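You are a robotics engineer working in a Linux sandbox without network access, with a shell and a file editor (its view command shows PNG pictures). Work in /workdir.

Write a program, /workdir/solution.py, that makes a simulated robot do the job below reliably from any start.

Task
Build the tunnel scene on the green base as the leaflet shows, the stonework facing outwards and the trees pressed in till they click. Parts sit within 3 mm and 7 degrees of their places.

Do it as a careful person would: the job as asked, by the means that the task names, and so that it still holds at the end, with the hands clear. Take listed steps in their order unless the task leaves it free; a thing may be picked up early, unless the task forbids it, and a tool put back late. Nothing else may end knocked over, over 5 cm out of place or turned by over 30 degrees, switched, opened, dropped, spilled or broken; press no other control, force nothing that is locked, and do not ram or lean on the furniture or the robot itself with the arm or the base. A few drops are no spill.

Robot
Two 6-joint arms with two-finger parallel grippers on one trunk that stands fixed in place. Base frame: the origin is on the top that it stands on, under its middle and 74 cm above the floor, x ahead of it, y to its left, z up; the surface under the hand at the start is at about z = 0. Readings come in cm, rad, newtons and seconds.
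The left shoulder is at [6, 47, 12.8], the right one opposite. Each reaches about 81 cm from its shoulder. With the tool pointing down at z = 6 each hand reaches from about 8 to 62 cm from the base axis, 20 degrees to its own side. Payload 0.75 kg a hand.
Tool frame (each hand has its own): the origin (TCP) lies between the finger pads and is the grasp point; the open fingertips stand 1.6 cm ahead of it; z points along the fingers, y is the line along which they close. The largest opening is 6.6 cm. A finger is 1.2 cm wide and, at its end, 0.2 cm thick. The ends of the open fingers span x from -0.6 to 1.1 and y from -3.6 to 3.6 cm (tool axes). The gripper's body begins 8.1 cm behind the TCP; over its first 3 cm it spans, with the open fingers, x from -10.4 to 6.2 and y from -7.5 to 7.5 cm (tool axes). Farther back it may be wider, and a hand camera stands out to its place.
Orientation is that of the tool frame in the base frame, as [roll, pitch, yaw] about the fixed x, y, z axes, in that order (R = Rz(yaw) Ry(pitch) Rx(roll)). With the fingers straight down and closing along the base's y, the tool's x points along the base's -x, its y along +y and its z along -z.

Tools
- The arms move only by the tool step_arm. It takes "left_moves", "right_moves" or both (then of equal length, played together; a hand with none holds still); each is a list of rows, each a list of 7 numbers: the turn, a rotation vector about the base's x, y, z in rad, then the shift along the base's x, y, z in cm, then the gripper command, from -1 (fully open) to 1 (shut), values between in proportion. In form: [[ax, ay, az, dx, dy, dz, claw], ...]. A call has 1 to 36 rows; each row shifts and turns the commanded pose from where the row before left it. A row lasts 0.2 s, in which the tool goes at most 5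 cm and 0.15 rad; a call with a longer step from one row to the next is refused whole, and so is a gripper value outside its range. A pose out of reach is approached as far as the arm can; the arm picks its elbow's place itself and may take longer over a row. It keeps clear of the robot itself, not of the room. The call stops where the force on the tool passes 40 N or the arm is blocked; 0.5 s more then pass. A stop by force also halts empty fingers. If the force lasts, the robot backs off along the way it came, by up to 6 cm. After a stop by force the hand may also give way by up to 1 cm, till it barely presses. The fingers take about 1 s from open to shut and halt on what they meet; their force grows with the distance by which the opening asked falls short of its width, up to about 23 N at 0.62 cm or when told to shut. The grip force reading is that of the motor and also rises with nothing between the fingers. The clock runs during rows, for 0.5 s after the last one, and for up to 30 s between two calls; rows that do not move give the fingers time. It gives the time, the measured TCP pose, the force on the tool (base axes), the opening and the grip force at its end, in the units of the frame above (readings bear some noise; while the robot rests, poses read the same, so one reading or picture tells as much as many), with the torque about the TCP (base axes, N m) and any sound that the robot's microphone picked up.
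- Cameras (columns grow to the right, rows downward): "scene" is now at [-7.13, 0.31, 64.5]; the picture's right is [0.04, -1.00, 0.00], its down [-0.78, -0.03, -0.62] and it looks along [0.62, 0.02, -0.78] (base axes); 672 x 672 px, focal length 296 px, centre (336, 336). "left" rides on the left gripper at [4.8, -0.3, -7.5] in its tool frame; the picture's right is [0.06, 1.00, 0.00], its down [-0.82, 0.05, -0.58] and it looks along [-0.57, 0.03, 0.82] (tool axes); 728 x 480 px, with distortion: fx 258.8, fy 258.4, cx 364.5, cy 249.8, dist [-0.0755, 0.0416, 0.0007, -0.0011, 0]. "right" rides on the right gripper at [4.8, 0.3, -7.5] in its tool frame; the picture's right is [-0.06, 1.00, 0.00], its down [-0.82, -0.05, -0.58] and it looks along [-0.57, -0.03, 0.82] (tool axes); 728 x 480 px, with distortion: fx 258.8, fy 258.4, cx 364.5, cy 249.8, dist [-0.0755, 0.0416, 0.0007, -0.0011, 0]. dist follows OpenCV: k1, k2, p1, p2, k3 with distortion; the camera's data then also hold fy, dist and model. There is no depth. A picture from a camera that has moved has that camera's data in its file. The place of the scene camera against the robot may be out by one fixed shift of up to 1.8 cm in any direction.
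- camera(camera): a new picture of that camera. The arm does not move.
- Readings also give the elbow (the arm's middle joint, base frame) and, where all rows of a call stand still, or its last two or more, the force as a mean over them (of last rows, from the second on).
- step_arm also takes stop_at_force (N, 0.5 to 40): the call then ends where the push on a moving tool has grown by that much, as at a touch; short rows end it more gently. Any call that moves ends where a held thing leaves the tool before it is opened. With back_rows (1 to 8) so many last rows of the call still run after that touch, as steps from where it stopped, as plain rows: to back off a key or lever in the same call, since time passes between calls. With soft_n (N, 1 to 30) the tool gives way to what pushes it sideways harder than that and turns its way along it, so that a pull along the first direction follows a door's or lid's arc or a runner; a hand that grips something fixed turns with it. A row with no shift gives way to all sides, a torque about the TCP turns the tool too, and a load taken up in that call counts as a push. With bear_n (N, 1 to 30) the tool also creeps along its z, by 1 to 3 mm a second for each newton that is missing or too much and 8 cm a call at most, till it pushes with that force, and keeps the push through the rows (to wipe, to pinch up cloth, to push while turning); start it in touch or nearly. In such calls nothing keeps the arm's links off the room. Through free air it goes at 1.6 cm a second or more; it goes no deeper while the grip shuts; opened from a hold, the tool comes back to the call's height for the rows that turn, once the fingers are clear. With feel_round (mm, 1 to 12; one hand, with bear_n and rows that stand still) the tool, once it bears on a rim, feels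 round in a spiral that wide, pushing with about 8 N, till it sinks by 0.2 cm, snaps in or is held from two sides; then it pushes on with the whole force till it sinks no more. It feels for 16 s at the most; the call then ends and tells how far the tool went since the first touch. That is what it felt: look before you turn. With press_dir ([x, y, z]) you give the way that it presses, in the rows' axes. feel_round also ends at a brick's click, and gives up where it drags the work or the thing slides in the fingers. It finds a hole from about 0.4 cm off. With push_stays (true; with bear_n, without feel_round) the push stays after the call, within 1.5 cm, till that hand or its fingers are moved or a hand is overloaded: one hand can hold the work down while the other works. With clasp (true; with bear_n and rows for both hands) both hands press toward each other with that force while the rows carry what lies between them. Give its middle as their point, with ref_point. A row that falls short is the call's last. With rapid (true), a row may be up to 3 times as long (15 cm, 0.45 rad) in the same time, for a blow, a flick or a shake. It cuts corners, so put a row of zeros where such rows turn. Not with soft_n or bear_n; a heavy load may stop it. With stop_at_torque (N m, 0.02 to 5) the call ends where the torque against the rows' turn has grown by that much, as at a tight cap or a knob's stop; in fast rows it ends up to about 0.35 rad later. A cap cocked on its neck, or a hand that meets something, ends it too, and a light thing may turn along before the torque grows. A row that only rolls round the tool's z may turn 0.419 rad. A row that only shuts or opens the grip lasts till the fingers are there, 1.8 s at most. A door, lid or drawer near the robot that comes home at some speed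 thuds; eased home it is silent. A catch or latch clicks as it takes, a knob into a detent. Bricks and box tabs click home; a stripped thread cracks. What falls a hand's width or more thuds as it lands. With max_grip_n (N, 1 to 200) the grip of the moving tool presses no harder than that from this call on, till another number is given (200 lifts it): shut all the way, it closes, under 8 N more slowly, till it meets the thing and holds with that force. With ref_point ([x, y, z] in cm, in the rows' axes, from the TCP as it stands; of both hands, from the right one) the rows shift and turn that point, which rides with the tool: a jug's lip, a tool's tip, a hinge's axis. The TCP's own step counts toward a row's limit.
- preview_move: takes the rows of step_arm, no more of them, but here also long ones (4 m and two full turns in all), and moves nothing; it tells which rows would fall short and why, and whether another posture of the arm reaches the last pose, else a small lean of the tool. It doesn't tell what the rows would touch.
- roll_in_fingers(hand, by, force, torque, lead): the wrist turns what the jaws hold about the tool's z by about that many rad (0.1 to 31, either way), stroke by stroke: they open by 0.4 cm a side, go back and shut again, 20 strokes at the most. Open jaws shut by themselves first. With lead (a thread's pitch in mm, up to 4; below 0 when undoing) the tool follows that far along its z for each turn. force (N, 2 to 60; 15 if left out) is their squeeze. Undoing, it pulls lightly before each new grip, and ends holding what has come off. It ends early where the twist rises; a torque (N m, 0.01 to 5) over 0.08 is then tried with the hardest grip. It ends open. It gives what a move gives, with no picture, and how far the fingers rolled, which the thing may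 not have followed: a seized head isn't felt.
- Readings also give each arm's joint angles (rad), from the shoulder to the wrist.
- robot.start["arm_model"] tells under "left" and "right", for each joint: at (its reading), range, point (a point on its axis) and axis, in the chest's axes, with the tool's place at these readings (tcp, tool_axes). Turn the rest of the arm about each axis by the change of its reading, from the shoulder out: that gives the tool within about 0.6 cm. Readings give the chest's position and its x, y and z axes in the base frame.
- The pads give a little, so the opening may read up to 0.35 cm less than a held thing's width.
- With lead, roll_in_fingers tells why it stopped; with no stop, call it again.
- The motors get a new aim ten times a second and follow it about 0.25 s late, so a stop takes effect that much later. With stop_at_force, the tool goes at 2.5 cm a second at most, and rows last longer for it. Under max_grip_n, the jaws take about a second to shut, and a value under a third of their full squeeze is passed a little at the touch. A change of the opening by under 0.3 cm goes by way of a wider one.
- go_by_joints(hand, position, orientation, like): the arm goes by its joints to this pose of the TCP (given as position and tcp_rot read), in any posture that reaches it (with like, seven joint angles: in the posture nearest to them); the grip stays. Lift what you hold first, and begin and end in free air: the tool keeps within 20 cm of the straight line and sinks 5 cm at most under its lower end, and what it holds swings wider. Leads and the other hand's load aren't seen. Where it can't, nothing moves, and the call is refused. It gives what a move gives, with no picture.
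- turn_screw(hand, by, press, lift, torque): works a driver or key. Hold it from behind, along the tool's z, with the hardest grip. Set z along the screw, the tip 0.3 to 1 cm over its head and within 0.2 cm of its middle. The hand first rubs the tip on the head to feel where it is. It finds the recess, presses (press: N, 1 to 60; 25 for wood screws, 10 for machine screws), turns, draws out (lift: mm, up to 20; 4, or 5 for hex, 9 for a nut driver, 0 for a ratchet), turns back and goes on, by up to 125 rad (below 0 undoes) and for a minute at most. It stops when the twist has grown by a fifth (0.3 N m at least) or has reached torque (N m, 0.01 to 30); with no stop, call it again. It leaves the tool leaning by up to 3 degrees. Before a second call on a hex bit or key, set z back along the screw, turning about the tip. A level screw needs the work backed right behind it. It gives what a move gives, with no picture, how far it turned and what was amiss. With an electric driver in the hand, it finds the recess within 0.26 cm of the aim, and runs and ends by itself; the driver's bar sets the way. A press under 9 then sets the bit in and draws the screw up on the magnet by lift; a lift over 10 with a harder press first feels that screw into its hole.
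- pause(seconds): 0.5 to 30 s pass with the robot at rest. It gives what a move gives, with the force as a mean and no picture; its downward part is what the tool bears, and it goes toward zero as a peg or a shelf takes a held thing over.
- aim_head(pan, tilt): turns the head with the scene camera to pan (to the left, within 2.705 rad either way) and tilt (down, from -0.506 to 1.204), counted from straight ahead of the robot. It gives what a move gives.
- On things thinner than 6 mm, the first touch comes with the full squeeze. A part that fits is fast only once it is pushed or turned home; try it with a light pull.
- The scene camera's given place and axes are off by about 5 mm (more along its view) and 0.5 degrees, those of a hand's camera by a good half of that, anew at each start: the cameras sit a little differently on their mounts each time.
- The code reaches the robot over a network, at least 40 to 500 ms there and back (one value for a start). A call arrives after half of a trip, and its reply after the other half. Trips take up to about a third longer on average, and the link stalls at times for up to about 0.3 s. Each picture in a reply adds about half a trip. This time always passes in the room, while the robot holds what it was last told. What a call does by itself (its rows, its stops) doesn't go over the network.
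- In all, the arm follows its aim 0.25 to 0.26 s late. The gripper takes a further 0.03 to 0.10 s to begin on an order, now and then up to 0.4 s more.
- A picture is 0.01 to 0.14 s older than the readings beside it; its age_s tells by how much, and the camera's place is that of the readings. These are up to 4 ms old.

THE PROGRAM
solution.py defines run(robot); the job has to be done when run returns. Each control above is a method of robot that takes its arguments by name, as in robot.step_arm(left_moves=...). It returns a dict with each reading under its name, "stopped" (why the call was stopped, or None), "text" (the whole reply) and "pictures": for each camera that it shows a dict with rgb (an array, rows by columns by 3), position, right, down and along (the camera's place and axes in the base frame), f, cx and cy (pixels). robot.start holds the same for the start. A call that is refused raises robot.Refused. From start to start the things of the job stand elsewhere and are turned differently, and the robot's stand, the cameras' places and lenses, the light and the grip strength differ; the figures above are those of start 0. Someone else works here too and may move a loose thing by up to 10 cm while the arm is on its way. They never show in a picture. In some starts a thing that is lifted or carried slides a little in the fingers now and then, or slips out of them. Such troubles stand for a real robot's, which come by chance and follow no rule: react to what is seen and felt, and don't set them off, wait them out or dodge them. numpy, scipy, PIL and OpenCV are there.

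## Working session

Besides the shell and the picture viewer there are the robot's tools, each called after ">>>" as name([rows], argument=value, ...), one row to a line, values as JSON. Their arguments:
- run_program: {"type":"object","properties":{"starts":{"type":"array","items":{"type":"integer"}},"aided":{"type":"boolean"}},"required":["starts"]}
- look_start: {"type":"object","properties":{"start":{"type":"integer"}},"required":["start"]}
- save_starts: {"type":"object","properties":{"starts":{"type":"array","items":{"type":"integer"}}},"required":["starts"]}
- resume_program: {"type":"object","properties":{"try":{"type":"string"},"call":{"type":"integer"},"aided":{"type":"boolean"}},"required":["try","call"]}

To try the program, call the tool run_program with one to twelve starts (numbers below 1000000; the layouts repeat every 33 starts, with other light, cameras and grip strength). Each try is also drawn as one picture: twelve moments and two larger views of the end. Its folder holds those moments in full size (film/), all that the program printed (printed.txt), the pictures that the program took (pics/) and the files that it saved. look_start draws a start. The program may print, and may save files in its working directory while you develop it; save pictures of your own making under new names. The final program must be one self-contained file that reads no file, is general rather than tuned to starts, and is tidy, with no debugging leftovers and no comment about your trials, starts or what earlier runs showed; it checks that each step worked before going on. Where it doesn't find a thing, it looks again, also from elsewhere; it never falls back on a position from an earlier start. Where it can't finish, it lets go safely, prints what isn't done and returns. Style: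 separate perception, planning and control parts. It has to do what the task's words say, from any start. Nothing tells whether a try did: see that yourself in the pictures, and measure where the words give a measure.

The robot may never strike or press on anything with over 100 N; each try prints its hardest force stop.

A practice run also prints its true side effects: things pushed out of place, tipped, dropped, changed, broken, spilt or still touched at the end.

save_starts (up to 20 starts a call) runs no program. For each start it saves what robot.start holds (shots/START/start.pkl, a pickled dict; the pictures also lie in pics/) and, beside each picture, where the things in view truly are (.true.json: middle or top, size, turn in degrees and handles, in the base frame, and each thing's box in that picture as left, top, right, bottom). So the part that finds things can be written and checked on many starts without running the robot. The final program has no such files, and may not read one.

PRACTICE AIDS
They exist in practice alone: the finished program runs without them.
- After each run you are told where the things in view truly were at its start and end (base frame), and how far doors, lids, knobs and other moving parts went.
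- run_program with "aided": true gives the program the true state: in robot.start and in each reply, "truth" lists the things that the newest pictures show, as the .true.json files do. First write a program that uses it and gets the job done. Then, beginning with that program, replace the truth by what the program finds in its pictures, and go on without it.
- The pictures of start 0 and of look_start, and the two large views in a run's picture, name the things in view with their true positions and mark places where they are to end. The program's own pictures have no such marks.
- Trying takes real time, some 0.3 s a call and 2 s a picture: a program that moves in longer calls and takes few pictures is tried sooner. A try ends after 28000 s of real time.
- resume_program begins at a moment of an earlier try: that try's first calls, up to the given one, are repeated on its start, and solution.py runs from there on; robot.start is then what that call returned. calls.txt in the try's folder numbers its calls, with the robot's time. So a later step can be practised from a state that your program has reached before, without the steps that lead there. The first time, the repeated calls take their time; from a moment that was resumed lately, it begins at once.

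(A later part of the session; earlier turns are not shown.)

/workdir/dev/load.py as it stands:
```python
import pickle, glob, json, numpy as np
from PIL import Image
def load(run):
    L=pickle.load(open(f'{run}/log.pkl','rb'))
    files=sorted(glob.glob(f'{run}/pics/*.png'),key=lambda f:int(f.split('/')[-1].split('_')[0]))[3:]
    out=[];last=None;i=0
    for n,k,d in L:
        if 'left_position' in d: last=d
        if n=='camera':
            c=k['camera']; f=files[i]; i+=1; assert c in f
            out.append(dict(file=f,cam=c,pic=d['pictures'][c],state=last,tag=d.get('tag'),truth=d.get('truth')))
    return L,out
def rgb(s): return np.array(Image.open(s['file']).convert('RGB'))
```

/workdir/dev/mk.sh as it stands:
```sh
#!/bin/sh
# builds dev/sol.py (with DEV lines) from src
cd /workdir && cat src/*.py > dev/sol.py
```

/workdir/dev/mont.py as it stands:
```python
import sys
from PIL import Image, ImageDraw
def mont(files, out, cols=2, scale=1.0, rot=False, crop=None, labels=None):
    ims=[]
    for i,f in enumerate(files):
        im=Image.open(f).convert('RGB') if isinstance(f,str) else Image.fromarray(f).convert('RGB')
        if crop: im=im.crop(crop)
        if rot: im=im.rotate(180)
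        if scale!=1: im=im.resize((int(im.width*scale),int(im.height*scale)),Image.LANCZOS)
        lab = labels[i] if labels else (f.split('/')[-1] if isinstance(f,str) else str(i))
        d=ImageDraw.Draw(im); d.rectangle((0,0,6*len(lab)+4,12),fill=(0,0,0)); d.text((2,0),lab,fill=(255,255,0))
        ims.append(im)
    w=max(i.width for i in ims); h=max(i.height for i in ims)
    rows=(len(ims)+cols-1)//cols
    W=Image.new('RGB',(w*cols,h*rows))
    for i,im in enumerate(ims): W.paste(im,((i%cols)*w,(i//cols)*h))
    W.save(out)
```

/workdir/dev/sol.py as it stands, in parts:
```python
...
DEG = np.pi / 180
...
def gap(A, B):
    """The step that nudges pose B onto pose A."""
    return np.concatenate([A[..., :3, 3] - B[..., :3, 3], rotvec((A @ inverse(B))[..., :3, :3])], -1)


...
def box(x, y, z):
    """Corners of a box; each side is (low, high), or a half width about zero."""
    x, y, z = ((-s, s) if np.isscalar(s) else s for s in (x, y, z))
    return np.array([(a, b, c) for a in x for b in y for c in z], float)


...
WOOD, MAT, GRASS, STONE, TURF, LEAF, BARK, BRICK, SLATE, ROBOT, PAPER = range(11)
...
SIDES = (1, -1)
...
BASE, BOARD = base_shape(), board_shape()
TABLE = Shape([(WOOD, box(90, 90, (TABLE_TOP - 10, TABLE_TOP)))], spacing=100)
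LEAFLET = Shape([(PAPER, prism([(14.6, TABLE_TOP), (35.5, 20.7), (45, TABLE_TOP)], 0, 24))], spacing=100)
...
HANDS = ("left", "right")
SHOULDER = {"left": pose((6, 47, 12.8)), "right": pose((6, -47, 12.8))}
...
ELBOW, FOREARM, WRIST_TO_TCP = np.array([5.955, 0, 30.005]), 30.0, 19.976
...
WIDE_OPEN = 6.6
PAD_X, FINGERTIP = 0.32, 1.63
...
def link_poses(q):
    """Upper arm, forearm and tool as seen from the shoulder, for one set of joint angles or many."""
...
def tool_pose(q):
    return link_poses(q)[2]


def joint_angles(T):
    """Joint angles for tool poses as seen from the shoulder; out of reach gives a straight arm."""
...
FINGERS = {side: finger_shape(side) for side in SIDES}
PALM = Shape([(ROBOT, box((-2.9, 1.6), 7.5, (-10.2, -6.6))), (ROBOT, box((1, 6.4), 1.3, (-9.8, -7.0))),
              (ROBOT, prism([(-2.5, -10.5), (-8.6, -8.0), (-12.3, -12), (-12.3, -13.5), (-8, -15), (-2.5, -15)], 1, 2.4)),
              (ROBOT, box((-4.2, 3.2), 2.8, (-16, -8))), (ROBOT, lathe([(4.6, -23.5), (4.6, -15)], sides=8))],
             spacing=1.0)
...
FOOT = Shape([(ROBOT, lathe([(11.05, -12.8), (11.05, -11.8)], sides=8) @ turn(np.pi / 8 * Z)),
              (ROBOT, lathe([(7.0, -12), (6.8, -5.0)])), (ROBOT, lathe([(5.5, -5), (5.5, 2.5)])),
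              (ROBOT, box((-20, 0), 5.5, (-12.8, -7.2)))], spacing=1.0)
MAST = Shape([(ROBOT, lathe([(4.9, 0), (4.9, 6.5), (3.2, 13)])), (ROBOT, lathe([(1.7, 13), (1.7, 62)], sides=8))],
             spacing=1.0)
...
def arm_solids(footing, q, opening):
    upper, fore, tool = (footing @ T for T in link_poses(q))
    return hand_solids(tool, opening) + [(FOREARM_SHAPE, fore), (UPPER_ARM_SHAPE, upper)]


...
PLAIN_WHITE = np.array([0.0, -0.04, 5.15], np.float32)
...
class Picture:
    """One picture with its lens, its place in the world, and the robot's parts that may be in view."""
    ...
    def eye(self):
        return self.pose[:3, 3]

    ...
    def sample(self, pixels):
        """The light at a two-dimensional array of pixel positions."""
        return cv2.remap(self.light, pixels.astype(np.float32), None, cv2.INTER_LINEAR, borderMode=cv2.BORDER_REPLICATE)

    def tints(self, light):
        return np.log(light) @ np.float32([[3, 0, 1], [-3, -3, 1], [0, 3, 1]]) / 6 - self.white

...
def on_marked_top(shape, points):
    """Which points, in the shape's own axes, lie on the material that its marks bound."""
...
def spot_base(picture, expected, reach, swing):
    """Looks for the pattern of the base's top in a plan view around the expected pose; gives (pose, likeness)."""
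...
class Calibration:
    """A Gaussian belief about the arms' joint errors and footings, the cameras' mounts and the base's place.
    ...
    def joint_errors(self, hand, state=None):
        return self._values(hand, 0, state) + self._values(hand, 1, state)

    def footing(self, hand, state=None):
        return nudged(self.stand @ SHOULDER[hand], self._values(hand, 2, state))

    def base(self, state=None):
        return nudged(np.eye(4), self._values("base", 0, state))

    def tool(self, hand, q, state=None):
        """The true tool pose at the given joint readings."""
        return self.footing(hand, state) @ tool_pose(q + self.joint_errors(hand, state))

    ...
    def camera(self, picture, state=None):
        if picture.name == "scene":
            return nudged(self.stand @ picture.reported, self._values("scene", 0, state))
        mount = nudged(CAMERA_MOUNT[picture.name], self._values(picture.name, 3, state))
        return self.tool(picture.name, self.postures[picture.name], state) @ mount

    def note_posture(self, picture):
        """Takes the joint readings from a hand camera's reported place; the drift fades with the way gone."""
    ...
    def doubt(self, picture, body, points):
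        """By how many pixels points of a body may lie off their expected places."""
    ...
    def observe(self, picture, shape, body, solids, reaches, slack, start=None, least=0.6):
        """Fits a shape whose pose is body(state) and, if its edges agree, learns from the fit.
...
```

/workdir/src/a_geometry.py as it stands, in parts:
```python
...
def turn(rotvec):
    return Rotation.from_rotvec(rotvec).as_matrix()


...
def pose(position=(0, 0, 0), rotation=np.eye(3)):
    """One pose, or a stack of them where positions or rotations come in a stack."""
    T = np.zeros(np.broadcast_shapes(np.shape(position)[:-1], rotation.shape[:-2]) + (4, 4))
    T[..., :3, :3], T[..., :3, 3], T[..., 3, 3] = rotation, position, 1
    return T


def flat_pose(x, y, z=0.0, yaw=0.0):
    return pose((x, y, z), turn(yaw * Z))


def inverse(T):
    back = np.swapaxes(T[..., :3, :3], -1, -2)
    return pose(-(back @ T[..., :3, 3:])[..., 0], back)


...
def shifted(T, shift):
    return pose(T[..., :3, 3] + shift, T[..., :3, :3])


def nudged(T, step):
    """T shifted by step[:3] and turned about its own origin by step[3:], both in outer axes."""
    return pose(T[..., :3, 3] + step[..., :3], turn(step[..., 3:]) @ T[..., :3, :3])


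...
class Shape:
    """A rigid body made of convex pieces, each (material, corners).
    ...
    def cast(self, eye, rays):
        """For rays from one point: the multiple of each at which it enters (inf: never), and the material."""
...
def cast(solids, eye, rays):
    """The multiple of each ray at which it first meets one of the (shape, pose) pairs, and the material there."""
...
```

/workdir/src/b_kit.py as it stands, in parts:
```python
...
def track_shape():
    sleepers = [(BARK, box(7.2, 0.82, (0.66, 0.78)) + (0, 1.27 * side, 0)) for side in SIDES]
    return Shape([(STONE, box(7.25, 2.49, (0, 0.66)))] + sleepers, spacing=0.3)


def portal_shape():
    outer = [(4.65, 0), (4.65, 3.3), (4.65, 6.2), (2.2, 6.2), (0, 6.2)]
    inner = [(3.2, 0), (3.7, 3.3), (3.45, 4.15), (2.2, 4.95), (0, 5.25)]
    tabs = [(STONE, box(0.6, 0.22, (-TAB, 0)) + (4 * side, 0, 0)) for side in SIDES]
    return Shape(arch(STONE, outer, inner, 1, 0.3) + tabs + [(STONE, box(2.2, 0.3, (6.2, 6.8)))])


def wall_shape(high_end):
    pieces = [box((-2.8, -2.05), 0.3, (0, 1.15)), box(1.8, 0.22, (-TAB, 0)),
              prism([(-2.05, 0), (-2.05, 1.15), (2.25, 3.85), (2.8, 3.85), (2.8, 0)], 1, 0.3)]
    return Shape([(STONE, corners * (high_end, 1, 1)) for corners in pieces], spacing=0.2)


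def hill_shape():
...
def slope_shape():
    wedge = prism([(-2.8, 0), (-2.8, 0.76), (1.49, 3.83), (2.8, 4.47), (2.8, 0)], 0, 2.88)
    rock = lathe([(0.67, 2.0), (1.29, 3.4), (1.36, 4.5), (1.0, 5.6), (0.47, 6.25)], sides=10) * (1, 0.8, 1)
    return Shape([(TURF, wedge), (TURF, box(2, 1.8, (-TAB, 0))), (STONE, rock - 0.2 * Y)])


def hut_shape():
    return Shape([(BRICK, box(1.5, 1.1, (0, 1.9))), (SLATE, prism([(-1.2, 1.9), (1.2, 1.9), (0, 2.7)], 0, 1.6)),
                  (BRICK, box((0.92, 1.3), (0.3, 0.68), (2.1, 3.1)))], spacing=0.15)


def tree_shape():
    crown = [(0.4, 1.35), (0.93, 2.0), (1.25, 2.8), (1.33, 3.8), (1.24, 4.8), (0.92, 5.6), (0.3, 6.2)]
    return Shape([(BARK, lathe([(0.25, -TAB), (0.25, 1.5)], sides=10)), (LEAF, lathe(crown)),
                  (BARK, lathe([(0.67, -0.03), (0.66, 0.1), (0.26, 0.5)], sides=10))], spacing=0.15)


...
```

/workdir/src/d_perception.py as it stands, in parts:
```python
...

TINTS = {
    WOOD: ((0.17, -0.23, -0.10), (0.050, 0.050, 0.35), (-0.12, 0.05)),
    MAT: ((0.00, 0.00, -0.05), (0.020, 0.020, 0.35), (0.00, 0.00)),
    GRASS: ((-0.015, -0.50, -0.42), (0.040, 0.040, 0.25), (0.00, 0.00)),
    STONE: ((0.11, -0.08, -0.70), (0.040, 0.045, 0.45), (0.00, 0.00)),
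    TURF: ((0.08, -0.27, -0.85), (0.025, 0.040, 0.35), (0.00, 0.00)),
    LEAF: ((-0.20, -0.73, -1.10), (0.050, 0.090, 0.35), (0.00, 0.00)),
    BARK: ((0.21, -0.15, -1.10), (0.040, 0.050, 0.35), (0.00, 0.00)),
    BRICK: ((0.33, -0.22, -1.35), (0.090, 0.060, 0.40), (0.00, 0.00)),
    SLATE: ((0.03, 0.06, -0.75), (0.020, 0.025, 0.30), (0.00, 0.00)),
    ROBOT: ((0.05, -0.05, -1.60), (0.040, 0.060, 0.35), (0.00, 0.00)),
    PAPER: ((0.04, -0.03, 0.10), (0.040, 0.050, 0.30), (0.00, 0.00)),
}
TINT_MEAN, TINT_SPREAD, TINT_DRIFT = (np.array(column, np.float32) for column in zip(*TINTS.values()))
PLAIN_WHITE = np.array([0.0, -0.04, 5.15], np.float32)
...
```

```bash
cd /workdir && cat > dev/t15.py <<'E'
from dv import *
from load import load,rgb
import collections
def qr(h,d): return joint_angles(inverse(SHOULDER[h])@pose(d[h+'_position'],Rotation.from_euler('xyz',d[h+'_tcp_rot']).as_matrix()))
JAWS=Shape([(ROBOT,c+s*3.3*Y) for s in SIDES for c in (FINGERS[s].corners[:8],FINGERS[s].corners[8:28])],spacing=0.2); JAWS.sharp[:]=False
K={'track':(track_shape(),0.5),'portal':(portal_shape(),3.0),'left-hand':(wall_shape(1),1.5),'right-hand':(wall_shape(-1),1.5),'hill':(hill_shape(),4.0),'slope':(slope_shape(),2.75),'hut':(hut_shape(),1.35),'tree':(tree_shape(),2.7)}
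def parts(tr):
    Bi=inverse(flat_pose(*tr[0]['centre'][:2],3.3,-90*DEG)); out=[]
    for t in tr[1:]:
        k=[k for k in K if k in t['name']]
        if k and t['tilt']<2: out.append((K[k[0]][0],Bi@flat_pose(*t['centre'][:2],t['centre'][2]-K[k[0]][1],t['yaw']*DEG)))
        elif k: out.append((Shape([(PAPER,box(5,5,5))],spacing=9),Bi@flat_pose(*t['centre'])))
    return out+[(Shape([(PAPER,x.corners)],spacing=9),Bi@T) for x,T in ((MAST,np.eye(4)),(FOOT,SHOULDER['left']),(FOOT,SHOULDER['right']))]
acc=collections.defaultdict(list); rng=np.random.default_rng(0)
def collect(p,cal,P):
    W,H=p.size; uv=np.stack(np.meshgrid(np.arange(0,W,2.),np.arange(0,H,2.)),-1)
    Kc=np.array([[p.focal[0],0,p.centre[0]],[0,p.focal[1],p.centre[1]],[0,0,1]])
    r=cv2.undistortPoints(uv.reshape(-1,1,2),Kc,p.distortion).reshape(-1,2); r=np.c_[r,np.ones(len(r))]@p.pose[:3,:3].T
    t,m=cast([(TABLE,np.eye(4)),(BOARD,np.eye(4)),(LEAFLET,np.eye(4)),(BASE,cal.base())]+P+p.robot_solids[:2]*(p.name!='scene'),p.eye,r); Q=p.eye+r*np.minimum(t,999)[:,None]
    m[cast(p.robot_solids[2*(p.name!='scene'):],p.eye,r)[0]<t]=-1
    m[(abs(Q[:,0])>45)|(Q[:,1]>14)|(Q[:,1]<-30)]=-1; m[on_marked_top(BOARD,Q)]=MAT; m[on_marked_top(BASE,Q)]=GRASS
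    trk=(abs(Q[:,1]+15.9)<2.6)&(Q[:,2]>-1.6)&(Q[:,2]<-0.5)&(Q[:,0]>-8); m[trk&(m==STONE)]=11; m[trk&(m==BARK)]=12
    m=m.reshape(uv.shape[:2]); p.white=0; F=p.tints(p.sample(uv)); S={k:F[cv2.erode((m==k).astype(np.uint8),np.ones((3,3)))>0] for k in range(13)}
    p.white=PLAIN_WHITE
    if len(S[MAT])>200 and len(S[GRASS])>200:
        w=np.median(S[MAT],0); w[2]=np.percentile(S[GRASS][:,2],60)+0.4
        for k in S:
            if len(S[k]): acc[k].append((rng.permutation(S[k])[:150]-w))
        return w
for run in ['runs/004_start4','runs/006_start1','runs/006_start18','runs/006_start21','runs/006_start28']:
    L,S=load(run); d=pickle.load(open(f'shots/{run.split("start")[1]}/start.pkl','rb')); P=parts(L[0][2]['truth'])
    p=Picture('scene',d['pictures']['scene']); p.robot_solids=[x for h in HANDS for x in arm_solids(SHOULDER[h],qr(h,d),6.6)]
    B,sc=spot_base(p,flat_pose(34,0,3.3,-90*DEG),22,30*DEG)
    cal=Calibration(inverse(B)); p.pose=cal.camera(p); p.robot_solids=[(a,inverse(B)@b) for a,b in p.robot_solids]
    f=cal.observe(p,BASE,cal.base,[],(6,3,2),0.01); g=cal.observe(p,BOARD,lambda x:np.eye(4),[(BASE,cal.base())],(6,3,2),0.03,least=0.4)
    for h in HANDS:
        rows=[];ws=[]
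        for n,s in enumerate([s for s in S if s['cam']==h]):
            t=time.time(); p=Picture(h,{**s['pic'],'rgb':rgb(s)}); cal.note_posture(p); p.pose=cal.camera(p); T0=cal.tool(h,cal.postures[h])
            if n<2: f=cal.observe(p,JAWS,lambda x:cal.tool(h,cal.postures[h],x),[],(40,20,10,5,2),0.02,least=0.4)
            p.robot_solids=[x for x in arm_solids(cal.footing(h),cal.postures[h],6.6) if x[0] is not PALM]
            db=cal.doubt(p,cal.base,BASE.points[::20]); B2=spot_base(p,cal.base(),10,10*DEG)[0] if db>8 else None
            g=cal.observe(p,BASE,cal.base,P,[r for r in (14,8,5,3,2) if r<5*db+3.1],0.01,B2,least=0.5)
            b=cal.observe(p,BOARD,lambda x:np.eye(4),P+[(BASE,cal.base())],(3,2),0.03,least=0.4)
            e=gap(cal.tool(h,cal.postures[h]),T0); rows.append([db,g.agreement,b.agreement,np.linalg.norm(e[:3])*10,np.linalg.norm(e[3:])*1000,time.time()-t])
            if n%2==0 or '004' in run: ws.append(collect(p,cal,P))
        rows=np.array(rows); ws=np.array([w for w in ws if w is not None])
        print(run[-7:],h,'jaws %.2f'%f.agreement,'pred mm',rows[:10,3].round(1),'late',np.median(rows[8:],0).round(2),'min agr %.2f'%rows[:,1].min(),'white',ws.mean(0).round(2),ws.std(0).round(2))
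for s in range(40):
    d=pickle.load(open(f'shots/{s}/start.pkl','rb')); tr=json.load(open(glob.glob(f'shots/{s}/pics/*scene*.true.json')[0])); tr=tr if isinstance(tr,list) else tr['things']
    p=Picture('scene',d['pictures']['scene']); p.robot_solids=[x for h in HANDS for x in arm_solids(SHOULDER[h],qr(h,d),6.6)]
    B,sc=spot_base(p,flat_pose(34,0,3.3,-90*DEG),22,30*DEG)
    cal=Calibration(inverse(B)); p.pose=cal.camera(p); p.robot_solids=[(a,inverse(B)@b) for a,b in p.robot_solids]
    f=cal.observe(p,BASE,cal.base,[],(6,3,2),0.01); g=cal.observe(p,BOARD,lambda x:np.eye(4),[(BASE,cal.base())],(6,3,2),0.03,least=0.4)
    print((collect(p,cal,parts(tr))*100).astype(int),end='')
print()
for k,nm in enumerate('WOOD MAT GRASS STONE TURF LEAF BARK BRICK SLATE ROBOT PAPER SLAB SLEEP'.split()):
    A=np.vstack(acc[k]); w=np.ones(len(A))
    for it in range(15):
        mu=np.average(A,0,w); C=np.cov(A.T,aweights=w); d2=((A-mu)@np.linalg.inv(C)*(A-mu)).sum(1); w=1/(1+d2/9)**1.5
    dr=C[:2,2]/C[2,2]; sd=np.sqrt(np.r_[np.diag(C)[:2]-dr**2*C[2,2],C[2,2]])
    print(nm,len(A),mu,sd*1.25,dr.round(2),np.percentile(d2/1.56,[90,97]).round())
E
python dev/t15.py
```

```text
_start4 left jaws 0.85 pred mm [17.8  0.6  0.5  0.2  1.4  0.6  0.3  0.6  0.1  0.5] late [1.82 0.71 0.66 0.29 0.86 0.04] min agr 0.00 white [-0.02 -0.02  5.2 ] [0.   0.   0.06]
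_start4 right jaws 0.77 pred mm [ 0.   0.  11.   2.4  1.3  8.2  1.4  0.7  0.2  0.2] late [1.76 0.78 0.66 0.23 0.56 0.04] min agr 0.00 white [-0.02 -0.03  5.38] [0.   0.   0.08]
_start1 left jaws 0.88 pred mm [10.8  2.1  0.8  0.3  0.7  0.3  0.2  0.3  0.3  0.2] late [1.37 0.8  0.67 0.23 0.7  0.05] min agr 0.69 white [-0.01 -0.04  5.4 ] [0.   0.   0.07]
_start1 right jaws 0.86 pred mm [9.5 1.6 0.4 0.2 0.5 0.2 0.3 0.1 0.3 0. ] late [1.44 0.78 0.64 0.22 0.62 0.05] min agr 0.00 white [-0.03 -0.06  5.23] [0.   0.   0.08]
start18 left jaws 0.78 pred mm [7.3 1.8 0.4 0.3 0.3 0.2 0.1 0.3 0.2 0.4] late [1.38 0.77 0.67 0.23 0.55 0.04] min agr 0.67 white [ 0.01 -0.07  5.15] [0.   0.   0.05]
start18 right jaws 0.67 pred mm [8.9 2.3 0.1 0.2 0.1 0.1 0.2 0.2 0.3 0.1] late [1.29 0.78 0.67 0.15 0.49 0.05] min agr 0.00 white [ 0.01 -0.07  5.24] [0.   0.   0.05]
start21 left jaws 0.90 pred mm [0.  6.2 1.8 0.5 0.3 0.5 0.8 0.3 0.7 0.2] late [1.38 0.75 0.61 0.23 0.88 0.04] min agr 0.42 white [ 0.02 -0.06  5.02] [0.05 0.06 0.06]
start21 right jaws 0.81 pred mm [18.3  0.9  0.1  0.2  0.1  0.2  0.3  0.2  0.3  0.2] late [1.22 0.8  0.65 0.22 0.54 0.05] min agr 0.00 white [-0.   -0.04  5.02] [0.   0.   0.06]
start28 left jaws 0.75 pred mm [17.6  1.6  0.2  0.2  0.3  0.3  0.1  0.1  0.2  0.2] late [1.23 0.79 0.72 0.24 0.67 0.05] min agr 0.60 white [ 0.04 -0.08  5.2 ] [0.   0.   0.05]
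start28 right jaws 0.78 pred mm [11.9  2.4  0.6  0.5  0.5  0.3  0.5  0.4  0.4  0.1] late [1.46 0.78 0.65 0.18 0.54 0.05] min agr 0.00 white [ 0.01 -0.05  5.27] [0.   0.   0.05]Traceback (most recent call last):
  File "/workdir/dev/t15.py", line 55, in <module>
    print((collect(p,cal,parts(tr))*100).astype(int),end='')
           ~~~~~~~~~~~~~~~~~~~~~~~~^~~~
TypeError: unsupported operand type(s) for *: 'NoneType' and 'int'
```

```bash
cd /workdir && sed -i 's/len(S\[MAT\])>200 and len(S\[GRASS\])>200/min(len(S[MAT]),len(S[GRASS]))>(5 if p.name=="scene" else 600)/' dev/t15.py && python dev/t15.py | tail -n 14
```

```text
[ -2  -3 503][ -7  -2 510][  1  -1 511][  1  -6 507][ -4   0 518][  0  -8 490][  6  -8 481][  2  -4 531][  3  -5 495][ -4  -3 493][  0  -8 503][  5  -6 529][  0  -5 497][  0  -1 493][ -2   0 486][  1  -4 508][  1  -3 509][ -1  -3 501][  0  -8 518][  6 -12 501][ -1  -4 514][ -3  -2 507][  0  -5 510][  2  -6 505][  1  -6 525][ -4   1 516][ -1  -1 516][  1  -7 532][  0  -4 485][ -2  -2 517][  3  -5 515][  0  -8 502][ -3  -3 487][ -1  -2 510][  0  -7 504][  0  -3 493][  1  -7 494][  8 -14 506][ -3   0 532][  7 -11 519]
WOOD 31950 [ 0.174 -0.229 -0.075] [0.034 0.031 0.22 ] [-0.14  0.13] [17. 96.]
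MAT 31946 [-0.     0.    -0.008] [0.005 0.006 0.197] [-0.    0.01] [11. 39.]
GRASS 31784 [-0.023 -0.5   -0.415] [0.027 0.028 0.078] [0.25 0.13] [ 6. 14.]
STONE 23990 [ 0.113 -0.07  -0.62 ] [0.026 0.029 0.372] [-0.05  0.1 ] [ 7. 17.]
TURF 21154 [ 0.085 -0.27  -0.849] [0.019 0.032 0.274] [-0.01  0.05] [ 8. 38.]
LEAF 10312 [-0.215 -0.726 -1.09 ] [0.044 0.071 0.254] [-0.08  0.24] [12. 87.]
BARK 1025 [ 0.219 -0.148 -1.055] [0.021 0.027 0.167] [-0.08  0.09] [12. 44.]
BRICK 1741 [ 0.309 -0.188 -1.381] [0.049 0.046 0.197] [-0.12  0.11] [14. 50.]
SLATE 2207 [ 0.029  0.07  -0.747] [0.011 0.012 0.118] [-0.03  0.02] [ 29. 212.]
ROBOT 25950 [ 0.109 -0.09  -1.519] [0.04  0.063 0.421] [-0.03  0.02] [17. 28.]
PAPER 24391 [ 0.099 -0.058 -0.995] [0.066 0.109 0.622] [ 0.03 -0.07] [ 7. 18.]
SLAB 18414 [ 0.084 -0.069 -0.405] [0.009 0.01  0.305] [-0.01  0.04] [ 9. 24.]
SLEEP 24118 [ 0.109 -0.063 -0.661] [0.018 0.019 0.337] [-0.09  0.06] [ 8. 18.]
```

```bash
cd /workdir && python - <<'E'
s=open('src/d_perception.py').read()
a=s.index('TINTS = {'); b=s.index('TINT_MEAN,')
s=s[:a]+'''TINTS = {
    WOOD: ((0.18, -0.235, -0.15), (0.040, 0.040, 0.33), (-0.14, 0.11)),
    MAT: ((0.00, 0.00, -0.08), (0.016, 0.018, 0.33), (0.00, 0.01)),
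    GRASS: ((-0.025, -0.50, -0.43), (0.036, 0.036, 0.18), (0.08, 0.10)),
    STONE: ((0.11, -0.07, -0.65), (0.032, 0.036, 0.42), (-0.05, 0.10)),
    TURF: ((0.085, -0.27, -0.85), (0.025, 0.038, 0.33), (-0.01, 0.05)),
    LEAF: ((-0.205, -0.72, -1.09), (0.052, 0.085, 0.30), (-0.08, 0.22)),
    BARK: ((0.215, -0.15, -1.10), (0.035, 0.042, 0.33), (-0.08, 0.09)),
    BRICK: ((0.32, -0.20, -1.30), (0.070, 0.055, 0.35), (-0.05, 0.08)),
    SLATE: ((0.035, 0.055, -0.80), (0.022, 0.030, 0.27), (-0.05, 0.08)),
    ROBOT: ((0.10, -0.08, -1.52), (0.050, 0.075, 0.45), (-0.03, 0.02)),
    PAPER: ((0.05, -0.03, 0.00), (0.040, 0.050, 0.40), (0.00, 0.00)),
}
'''+s[b:]
open('src/d_perception.py','w').write(s)
E
dev/mk.sh; cat > dev/t16.py <<'E'
from dv import *
from scipy.optimize import least_squares
def rd(h,d): return inverse(SHOULDER[h])@pose(d[h+'_position'],Rotation.from_euler('xyz',d[h+'_tcp_rot']).as_matrix())
seqs=[]
for run in ['runs/006_start1','runs/006_start18','runs/006_start21','runs/006_start28','runs/005_start7','runs/005_start9','runs/005_start23','runs/004_start4']:
    L=pickle.load(open(run+'/log.pkl','rb'))
    for h in HANDS:
        C=rd(h,L[0][2]); Cs=[C]; obs=[]
        for n,k,d in L[1:]:
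            if n=='step_arm' and h+'_moves' in k:
                if d['stopped'] or 'short' in d['text']: break
                for r in k[h+'_moves']: C=nudged(C,np.r_[r[3:6],r[:3]]); Cs.append(C)
                obs.append((len(Cs)-1,joint_angles(rd(h,d))))
        if len(obs)>10: seqs.append((np.array(Cs),np.array([o[0] for o in obs]),np.array([o[1] for o in obs]),joint_angles(Cs[0])))
print([len(s[1]) for s in seqs])
def sag(q,p):
    U,F,T=link_poses(q); out=np.cross(U[...,:3,1],Z); el=F[...,:3,3]; wr=el+30*F[...,:3,2]; z=T[...,:3,2]; x=T[...,:3,0]
    dot=lambda a,b:(a*b).sum(-1); c=z+p[7]*x; m=np.cross(c,-Z)
    return -np.stack([0*q[...,0],p[0]*dot(el,out)/30+p[1]*dot(F[...,:3,2],out)+p[2]*dot(c,out),p[3]*dot(F[...,:3,2],out)+p[4]*dot(c,out),p[5]*dot(m,F[...,:3,2]),p[6]*dot(m,F[...,:3,1]),p[8]*dot(m,z)],-1)
def res(v,full=False):
    p=v[:9]; play=abs(v[9:15]); R=[]
    for k,(Cs,ix,Q,q0) in enumerate(seqs):
        e=v[15+6*k:21+6*k]; A=joint_angles(shifted(Cs@pose(rotation=turn(e[3:])),e[:3])); A=A-sag(A,p); q=q0.copy(); P=[]
        for a in A: q=np.clip(q,a-play,a+play); P.append(q)
        R.append(Q-np.array(P)[ix])
    return np.vstack(R) if full else np.vstack(R).ravel()*300
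r=least_squares(res,np.r_[[.01,.01,.003,.015,.005,.01,.01,-.1,0.01],[.0045,.01,.0095,.003,.0025,.0055],np.zeros(6*len(seqs))],loss='soft_l1',x_scale=np.r_[[.01]*15,([1]*3+[.01]*3)*len(seqs)],max_nfev=15)
print(r.x[:9]*1000,r.x[9:15]*1000); print(r.x[15:].reshape(-1,6)); R=res(r.x,True); print(R.std(0)*1000,np.percentile(abs(R),98,axis=0)*1000)
for k,(Cs,ix,Q,q0) in enumerate(seqs[:5]):
    e=r.x[15+6*k:21+6*k]; A=joint_angles(shifted(Cs[0]@pose(rotation=turn(e[3:])),e[:3])); print((A-q0)*1000,sag(q0,r.x)*1000)
E
python dev/t16.py
```

```text
[103, 79, 53, 63, 112, 37, 17, 57, 88, 88, 88, 72, 72]
[ 18.508   8.25    1.589  10.1     0.764  10.896   6.722 -99.081   9.84 ] [ 4.641 11.928  9.168  2.563  2.827  5.609]
[[ 0.061 -0.034  0.753  0.017 -0.016  0.001]
 [ 0.189 -0.036  0.562 -0.001 -0.02  -0.001]
 [-0.036  0.053  0.603  0.014 -0.014 -0.001]
 [-0.099 -0.211  1.208 -0.019 -0.033 -0.015]
 [-0.052  0.121  0.82   0.018 -0.014  0.   ]
 [-0.039  0.002  1.016 -0.022 -0.018  0.001]
 [ 0.012  0.038  0.82   0.01  -0.016 -0.001]
 [ 0.018 -0.028  1.074 -0.02  -0.015  0.   ]
 [-0.055  0.07   0.515  0.015 -0.013  0.001]
 [ 0.013 -0.015  0.719  0.014 -0.016 -0.002]
 [ 0.021 -0.013  0.827  0.015 -0.012  0.   ]
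 [-0.165 -0.011  0.594  0.015 -0.01  -0.006]
 [ 0.021 -0.024  1.07  -0.023 -0.015 -0.001]]
[2.905 5.477 9.051 3.916 5.806 9.927] [ 8.464 14.389 23.165 12.585 14.607 42.845]
[ -0.056 -12.627  -7.774   1.402  -2.632   1.166] [  0.    -15.557 -10.12    0.841  -0.289  -0.015]
[ -1.524  -7.343 -10.579   0.711  -1.776  -2.181] [ -0.    -10.774 -10.152  -0.022  -0.538   0.002]
[ -0.769 -12.414  -5.376   1.781  -1.655  -1.94 ] [  0.    -12.305 -10.032   0.789  -0.305  -0.013]
[  5.689 -35.567  19.53  -16.758 -18.499 -13.605] [ -0.    -21.203  -9.788  -0.837  -0.236   0.017]
[  1.025 -17.024  -3.675  -0.384  -2.304   1.099] [  0.    -16.067  -9.989   0.833  -0.286  -0.015]
```

```bash
cd /workdir && cat > src/g_control.py <<'E'


# ======================================================================================
# Control: moving the soft arms
# ======================================================================================

class Setback(Exception):
    """A step has not gone as planned; the job looks again and plans anew."""


class Link:
    """The connection to the robot, with its newest readings."""

    def __init__(self, robot):
        self.robot, self.readings = robot, robot.start
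        self.log = [("start", {}, {k: v for k, v in robot.start.items() if k != "pictures"})]  # DEV

    def step(self, hand, rows):
        self.readings = self.robot.step_arm(**{hand + "_moves": rows})
        self.log.append(("step_arm", {hand + "_moves": rows}, dict(self.readings)))  # DEV
        return self.readings

    def picture(self, name):
        reply = self.robot.camera(camera=name)
        self.log.append(("camera", {"camera": name}, {**reply, "pictures": {name: {k: v for k, v in reply["pictures"][name].items() if k != "rgb"}}}))  # DEV
        return Picture(name, reply["pictures"][name])


class Arm:
    """One arm. Its motors' aims are set so as to make up for gravity and for friction in the joints."""

    FRICTION = np.array([0.0046, 0.0110, 0.0092, 0.0026, 0.0028, 0.0056])
    ROWS_PER_CALL = 36

    def __init__(self, link, hand):
        self.link, self.hand = link, hand
        self.grip = -1.0
        self.reading_error = np.zeros(6)
        self.command = tool_pose(self.q + self.sag(self.q))
        self.heard = ""

    @property
    def q(self):
        readings = self.link.readings
        T = pose(readings[self.hand + "_position"], Rotation.from_euler("xyz", readings[self.hand + "_tcp_rot"]).as_matrix())
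        return joint_angles(inverse(SHOULDER[self.hand]) @ T) - self.reading_error

    @property
    def opening(self):
        return self.link.readings[self.hand + "_opening"]

    @staticmethod
    def sag(q):
        """How far each motor has to aim past a joint angle to hold it against gravity."""
        upper, fore, tool = link_poses(q)
        outward = np.cross(upper[..., :3, 1], Z)
        hand = tool[..., :3, 2] - 0.1 * tool[..., :3, 0]
        levers = [np.vecdot(v, outward) for v in (fore[..., :3, 3] / FOREARM, fore[..., :3, 2], hand)]
        twists = [np.vecdot(np.cross(Z, hand), axis) for axis in (fore[..., :3, 2], fore[..., :3, 1], tool[..., :3, 2])]
        return -1e-3 * np.stack([0 * levers[0], 18.5 * levers[0] + 8.3 * levers[1] + 1.6 * levers[2],
                                 10.1 * levers[1] + 0.8 * levers[2], 10.9 * twists[0], 6.7 * twists[1], 9.8 * twists[2]], -1)

    def _send(self, poses):
        """Leads the commanded pose through the given ones, a row each."""
        steps = gap(poses, np.concatenate([self.command[None], poses[:-1]]))
        splits = np.ceil(np.maximum(np.linalg.norm(steps[:, :3], axis=1) / 4.95,
                                    np.linalg.norm(steps[:, 3:], axis=1) / 0.149) + 1e-9).astype(int)
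        steps = np.repeat(steps / splits[:, None], splits, axis=0)
        rows = np.column_stack([steps[:, 3:], steps[:, :3], np.full(len(steps), self.grip)]).tolist()
        self.command = poses[-1]
        for first in range(0, len(rows), self.ROWS_PER_CALL):
            reply = self.link.step(self.hand, rows[first:first + self.ROWS_PER_CALL])
            self.heard += reply["text"]
            if reply["stopped"]:
                self.command = tool_pose(self.q + self.sag(self.q))
                raise Setback(f"the {self.hand} arm was stopped: {reply['stopped']}")

    def follow(self, path, pace=4.5):
        """Goes through a list of joint readings at about `pace` cm a row, and comes to rest unstrained."""
        path = np.vstack([self.q, path])
        fine = np.vstack([np.linspace(a, b, int(abs(b - a).max() / 0.02) + 1, endpoint=False)
                          for a, b in zip(path, path[1:])] + [path[-1:]])
        steps = gap(tool_pose(fine[1:]), tool_pose(fine[:-1]))
        effort = np.cumsum([0, *np.maximum(np.linalg.norm(steps[:, :3], axis=1),
                                           np.linalg.norm(steps[:, 3:], axis=1) * 33) / pace + 1e-9])
        count = 1 if effort[-1] < 0.4 else int(effort[-1] + 2)
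        speeds = np.minimum(1, 0.5 * np.minimum(np.arange(1, count + 1), np.arange(count, 0, -1)))
        marks = np.cumsum(speeds) / speeds.sum() * effort[-1]
        wanted = np.column_stack([np.interp(marks, effort, joint) for joint in fine.T])
        lean, aims = np.zeros(6), []
        for before, q in zip([path[0], *wanted], wanted):
            lean = np.clip(lean + (q - before) / 0.0006, -1, 1)
            aims.append(q + self.sag(q) + lean * self.FRICTION)
        self._send(tool_pose(np.array(aims + [aims[-1]] * 2 + [wanted[-1] + self.sag(wanted[-1])])))
        self.link.log[-1][2]["follow"] = (self.hand, path[0], wanted[-1], lean, self.q)  # DEV

    def set_grip(self, opening):
        self.grip = float(np.clip(1 - 2 * opening / WIDE_OPEN, -1, 1))
        self._send(np.array([self.command] * 2))

    def trim(self, calibration, goal, point, height_slack=0.15):
        """Brings a point of the tool frame to where it is at the goal pose; gives the miss that is left, in cm.

        The three big joints move in jerks, so small misses are taken out by a slight lean of the wrist.
        """
        slack = np.array([0.02, 0.02, height_slack, 0.012, 0.012, 0.004])
        wanted = goal @ pose(point)
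        for attempt in range(7):
            q = self.q
            poses = calibration.tool(self.hand, q + 1e-5 * np.eye(7, 6, -1)) @ pose(point)
            miss, J = gap(wanted, poses[0]), gap(poses[1:], poses[0]).T * 1e5 / slack[:, None]
            self.link.log[-1][2].setdefault("trim", []).append((attempt, miss))  # DEV
            if (abs(miss) < slack * (2.0 + 0.3 * attempt)).all() or attempt == 6:
                return np.linalg.norm(miss[:2])
            options = []
            for big in np.ndindex(2, 2, 2):
                used = np.array([*big, 1, 1, 1])
                step = np.linalg.lstsq(np.vstack([J * used, np.eye(6) * 10]), [*miss / slack, *[0] * 6], rcond=None)[0]
                options.append((((J @ step - miss / slack) ** 2).sum() + (1.0 + 0.5 * attempt) * sum(big), step))
            self.follow([q + min(options, key=lambda option: option[0])[1]], pace=1.5)
E
dev/mk.sh; cat > dev/e5.py <<'E'

import pickle
np.set_printoptions(precision=2,suppress=True,linewidth=190)
JAWS=Shape([(ROBOT,c+s*3.3*Y) for s in SIDES for c in (FINGERS[s].corners[:8],FINGERS[s].corners[8:28])],spacing=0.2); JAWS.sharp[:]=False
def down(az,tilt=0): return turn(az*DEG*Z)@turn(-tilt*DEG*Y)@np.diag([-1.,1,-1])   # az: direction in which the camera looks
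CZ={'track':0.5,'portal':3.0,'left-hand':1.5,'right-hand':1.5,'hill':4.0,'slope':2.75,'hut':1.35,'tree':2.7}
def run(robot):
    link=Link(robot); A={h:Arm(link,h) for h in HANDS}
    try: main(robot,link,A)
    finally: pickle.dump(link.log,open('log.pkl','wb'))
def main(robot,link,A):
    p=Picture('scene',robot.start['pictures']['scene']); p.robot_solids=[x for h in HANDS for x in arm_solids(SHOULDER[h],A[h].q,6.6)]
    B,sc=spot_base(p,flat_pose(34,0,3.3,-90*DEG),22,30*DEG)
    cal=Calibration(inverse(B)); p.pose=cal.camera(p); p.robot_solids=[(a,inverse(B)@b) for a,b in p.robot_solids]
    cal.observe(p,BASE,cal.base,[],(6,3,2),0.01); cal.observe(p,BOARD,lambda x:np.eye(4),[(BASE,cal.base())],(6,3,2),0.03,least=0.4)
    n={h:0 for h in HANDS}
    def look(h,tag=None):
        p=link.picture(h); link.log[-1][2]['tag']=tag; cal.note_posture(p); p.pose=cal.camera(p); n[h]+=1
        A[h].reading_error+=A[h].q-cal.postures[h]
        if n[h]<3: cal.observe(p,JAWS,lambda x:cal.tool(h,cal.postures[h],x),[],(40,20,10,5,2),0.02,least=0.4)
        p.robot_solids=[x for g in HANDS for x in arm_solids(cal.footing(g),A[g].q+cal.joint_errors(g),A[g].opening) if x[0] is not PALM or g!=h]
        db=cal.doubt(p,cal.base,BASE.points[::20]); B2=spot_base(p,cal.base(),10,10*DEG)[0] if db>8 else None
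        g=cal.observe(p,BASE,cal.base,[],[r for r in (14,8,5,3,2) if r<5*db+3.1],0.01,B2,least=0.4)
        cal.observe(p,BOARD,lambda x:np.eye(4),[(BASE,cal.base())],(3,2),0.03,least=0.4)
        link.log[-1][2]['cal']=(p.pose,{g:cal.tool(g,A[g].q) for g in HANDS},cal.base())
    tool=lambda h:cal.tool(h,A[h].q)
    def line(h,T0,T1): return cal.readings(h,nudged(T0,np.linspace(0,1,8)[1:,None]*gap(T1,T0)))
    def go(h,T,z=16):
        T0=tool(h); U0=shifted(T0,Z*max(0,z-T0[2,3])); U1=shifted(T,Z*max(0,z-T[2,3]))
        A[h].follow(np.vstack([line(h,T0,U0),cal.readings(h,U1),line(h,U1,T)]))
    home={h:inverse(B)@pose((25,40*s,26),down(0)) for h,s in zip(HANDS,SIDES)}
    for h in HANDS: go(h,home[h])
    for h,s in zip(HANDS,SIDES):
        for pos,az,ti in (((-10*s,0,16),90-90*s,0),((-4*s,-6,11),90,-10),((-2*s,-2,10),90-180*s,15),((-8*s,-3,9),90-90*s,25)):
            go(h,pose(pos,down(az,ti)),9); look(h,'cal')
        go(h,home[h])
    def truth():
        link.picture('scene'); tr=link.log[-1][2]['truth']; out={}
        for t in tr:
            for k in CZ:
                if k in t['name']: out.setdefault(k,[]).append((W@flat_pose(*t['centre'][:2],t['centre'][2]-CZ[k],t['yaw']*DEG),t['tilt']))
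        return out
    b=[t for t in robot.start['truth'] if 'base' in t['name']][0]; W=inverse(flat_pose(*b['centre'][:2],3.3,-90*DEG))
    def near(k,xy): return min(truth()[k],key=lambda t:np.linalg.norm(t[0][:2,3]-xy))
    def best(h,P,G,S):
        c=[G,G@pose((2*PAD_X,0,0),turn(np.pi*Z))]
        return min(c,key=lambda g:max(abs(cal.readings(h,P@g)[5]),abs(cal.readings(h,S@g)[5])))
    def grasp(x,y,tip,az): return pose((x,y,tip),down(az))@pose((-PAD_X,0,-FINGERTIP))
    def do(h,k,xy,G,S,op,zc,hover,press=0.1):
        o=HANDS[h=='left']; s=1 if o=='left' else -1
        P,ti=near(k,xy)
        if ti>3: return
        if k=='tree': P=pose(P[:3,3])
        G=best(h,P,G,S); a=A[h]; a.heard=''
        go(h,shifted(P@G,4*Z)); look(h,(k,'pre')); P2,_=near(k,xy)
        if np.linalg.norm(gap(P2,P)[:3])>0.2: print('MOVED',k,gap(P2,P)); P=pose(P2[:3,3]) if k=='tree' else P2; go(h,shifted(P@G,4*Z))
        a.set_grip(op); a.follow(line(h,tool(h),shifted(P@G,2.5*Z))); a.trim(cal,shifted(P@G,2.5*Z),Z)
        a.follow(line(h,tool(h),P@G),1.5); m=a.trim(cal,P@G,Z,0.08); a.set_grip(0); w=a.opening; G1=inverse(P)@tool(h); look(h,(k,'shut'))
        a.follow(line(h,tool(h),shifted(tool(h),3*Z)),1.5); look(h,(k,'lifted'))
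        pt=inverse(G1)[:3,3]; go(h,shifted(S@G1,Z*hover[0]),zc)
        go(o,pose(S[:3,3]*[1,1,0]+[-15*s,-2,10],down(90-90*s,35)))
        for z in hover:
            a.follow(line(h,tool(h),shifted(S@G1,Z*z)),1.5); m2=a.trim(cal,shifted(S@G1,Z*z),pt)
        look(h,(k,'hover')); look(o,(k,'watch')); w2=a.opening
        try: Q,ti=near(k,S[:2,3]); e1=gap(Q,tool(h)@inverse(G1))[[0,1,2,5]]*[1,1,1,57]
        except KeyError: e1=None
        a.follow(line(h,tool(h),shifted(tool(h),Z*(S[2,3]-press-(tool(h)@inverse(G1))[2,3]))),0.5); e2=gap(tool(h)@inverse(G1),S)[:3]; F=link.readings[h+'_contact_force']; look(o,(k,'in'))
        if k=='tree':
            for i in range(6):
                if 'click' in a.heard: break
                a._send(np.array([shifted(a.command,-0.5*Z)]*2)); print('   push',gap(tool(h)@inverse(G1),S)[:3],link.readings[h+'_contact_force'],a.opening)
            print(link.readings['text'][-200:] if 'click' in link.readings['text'] else '')
            a.follow([a.q])
        a.set_grip(min(6.6,w+0.8)); a.follow(line(h,tool(h),shifted(tool(h),4*Z)),1.5); a.set_grip(6.6); look(h,(k,'after')); look(o,(k,'after2')); go(o,home[o]); Q,ti2=near(k,S[:2,3])
        print(k,'w',w,w2,'inhand',e1,ti,'down',e2,F,'end',gap(Q,S)[[0,1,2,5]]*[1,1,1,57],ti2,'click' in a.heard,'t',link.readings['t'])
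    def safe(h,*a,**k):
        try: do(h,*a,**k)
        except Setback as e:
            print('SETBACK',a[0],link.readings['text'][:300]); A[h].set_grip(6.6)
            for g in HANDS: go(g,home[g])
    safe('left','track',(0,-16),grasp(0,0,-0.15,0),flat_pose(-7.45,0,-0.3),6.6,8,[1.0],-0.55); go('left',home['left'])
    safe('right','track',(24,-16),grasp(0,0,0.25,0),flat_pose(7.45,0,-0.3),6.6,11,[1.0],-0.1); go('right',home['right'])
    safe('left','portal',(-24.5,3.9),grasp(0,0,5.5,0),flat_pose(3.4,0,0,90*DEG),2.2,15,[1.3])
    safe('left','portal',(-24.5,8.9),grasp(0,0,5.5,0),flat_pose(-3.4,0,0,-90*DEG),2.2,15,[1.3])
    safe('left','left-hand',(-28.5,-6.1),grasp(0.5,0,1.3,0),flat_pose(-3.4,-7.58,0,90*DEG),2.2,11,[7.5,4,1.3])
    safe('left','right-hand',(-20.5,-6.1),grasp(-0.5,0,1.3,0),flat_pose(3.4,-7.58,0,-90*DEG),2.2,11,[7.5,4,1.3]); go('left',home['left'])
    safe('right','hill',(20,0),grasp(0,0,7.3,90),flat_pose(0,0),6.6,19,[8,5,3,1.3])
    safe('right','slope',(20,-10),grasp(0,-0.2,3.9,90),flat_pose(0,-7.7),4.5,17,[5,3,1.3])
    safe('right','hut',(20,-10),grasp(0,0,1.0,90),flat_pose(10.5,-6.2,-0.3),4.8,13,[1.0]); go('right',home['right'])
    safe('left','tree',(-30,-20),grasp(0,0,3.2,0),flat_pose(-10.5,-7),5,16,[1.3])
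    safe('left','tree',(-50,0),grasp(0,0,2.6,0),flat_pose(-11.5,7.5),5,16,[1.3]); go('left',home['left'])
E
cat dev/sol.py dev/e5.py > solution.py; python -c "import solution"
```

```text
(no output)
```

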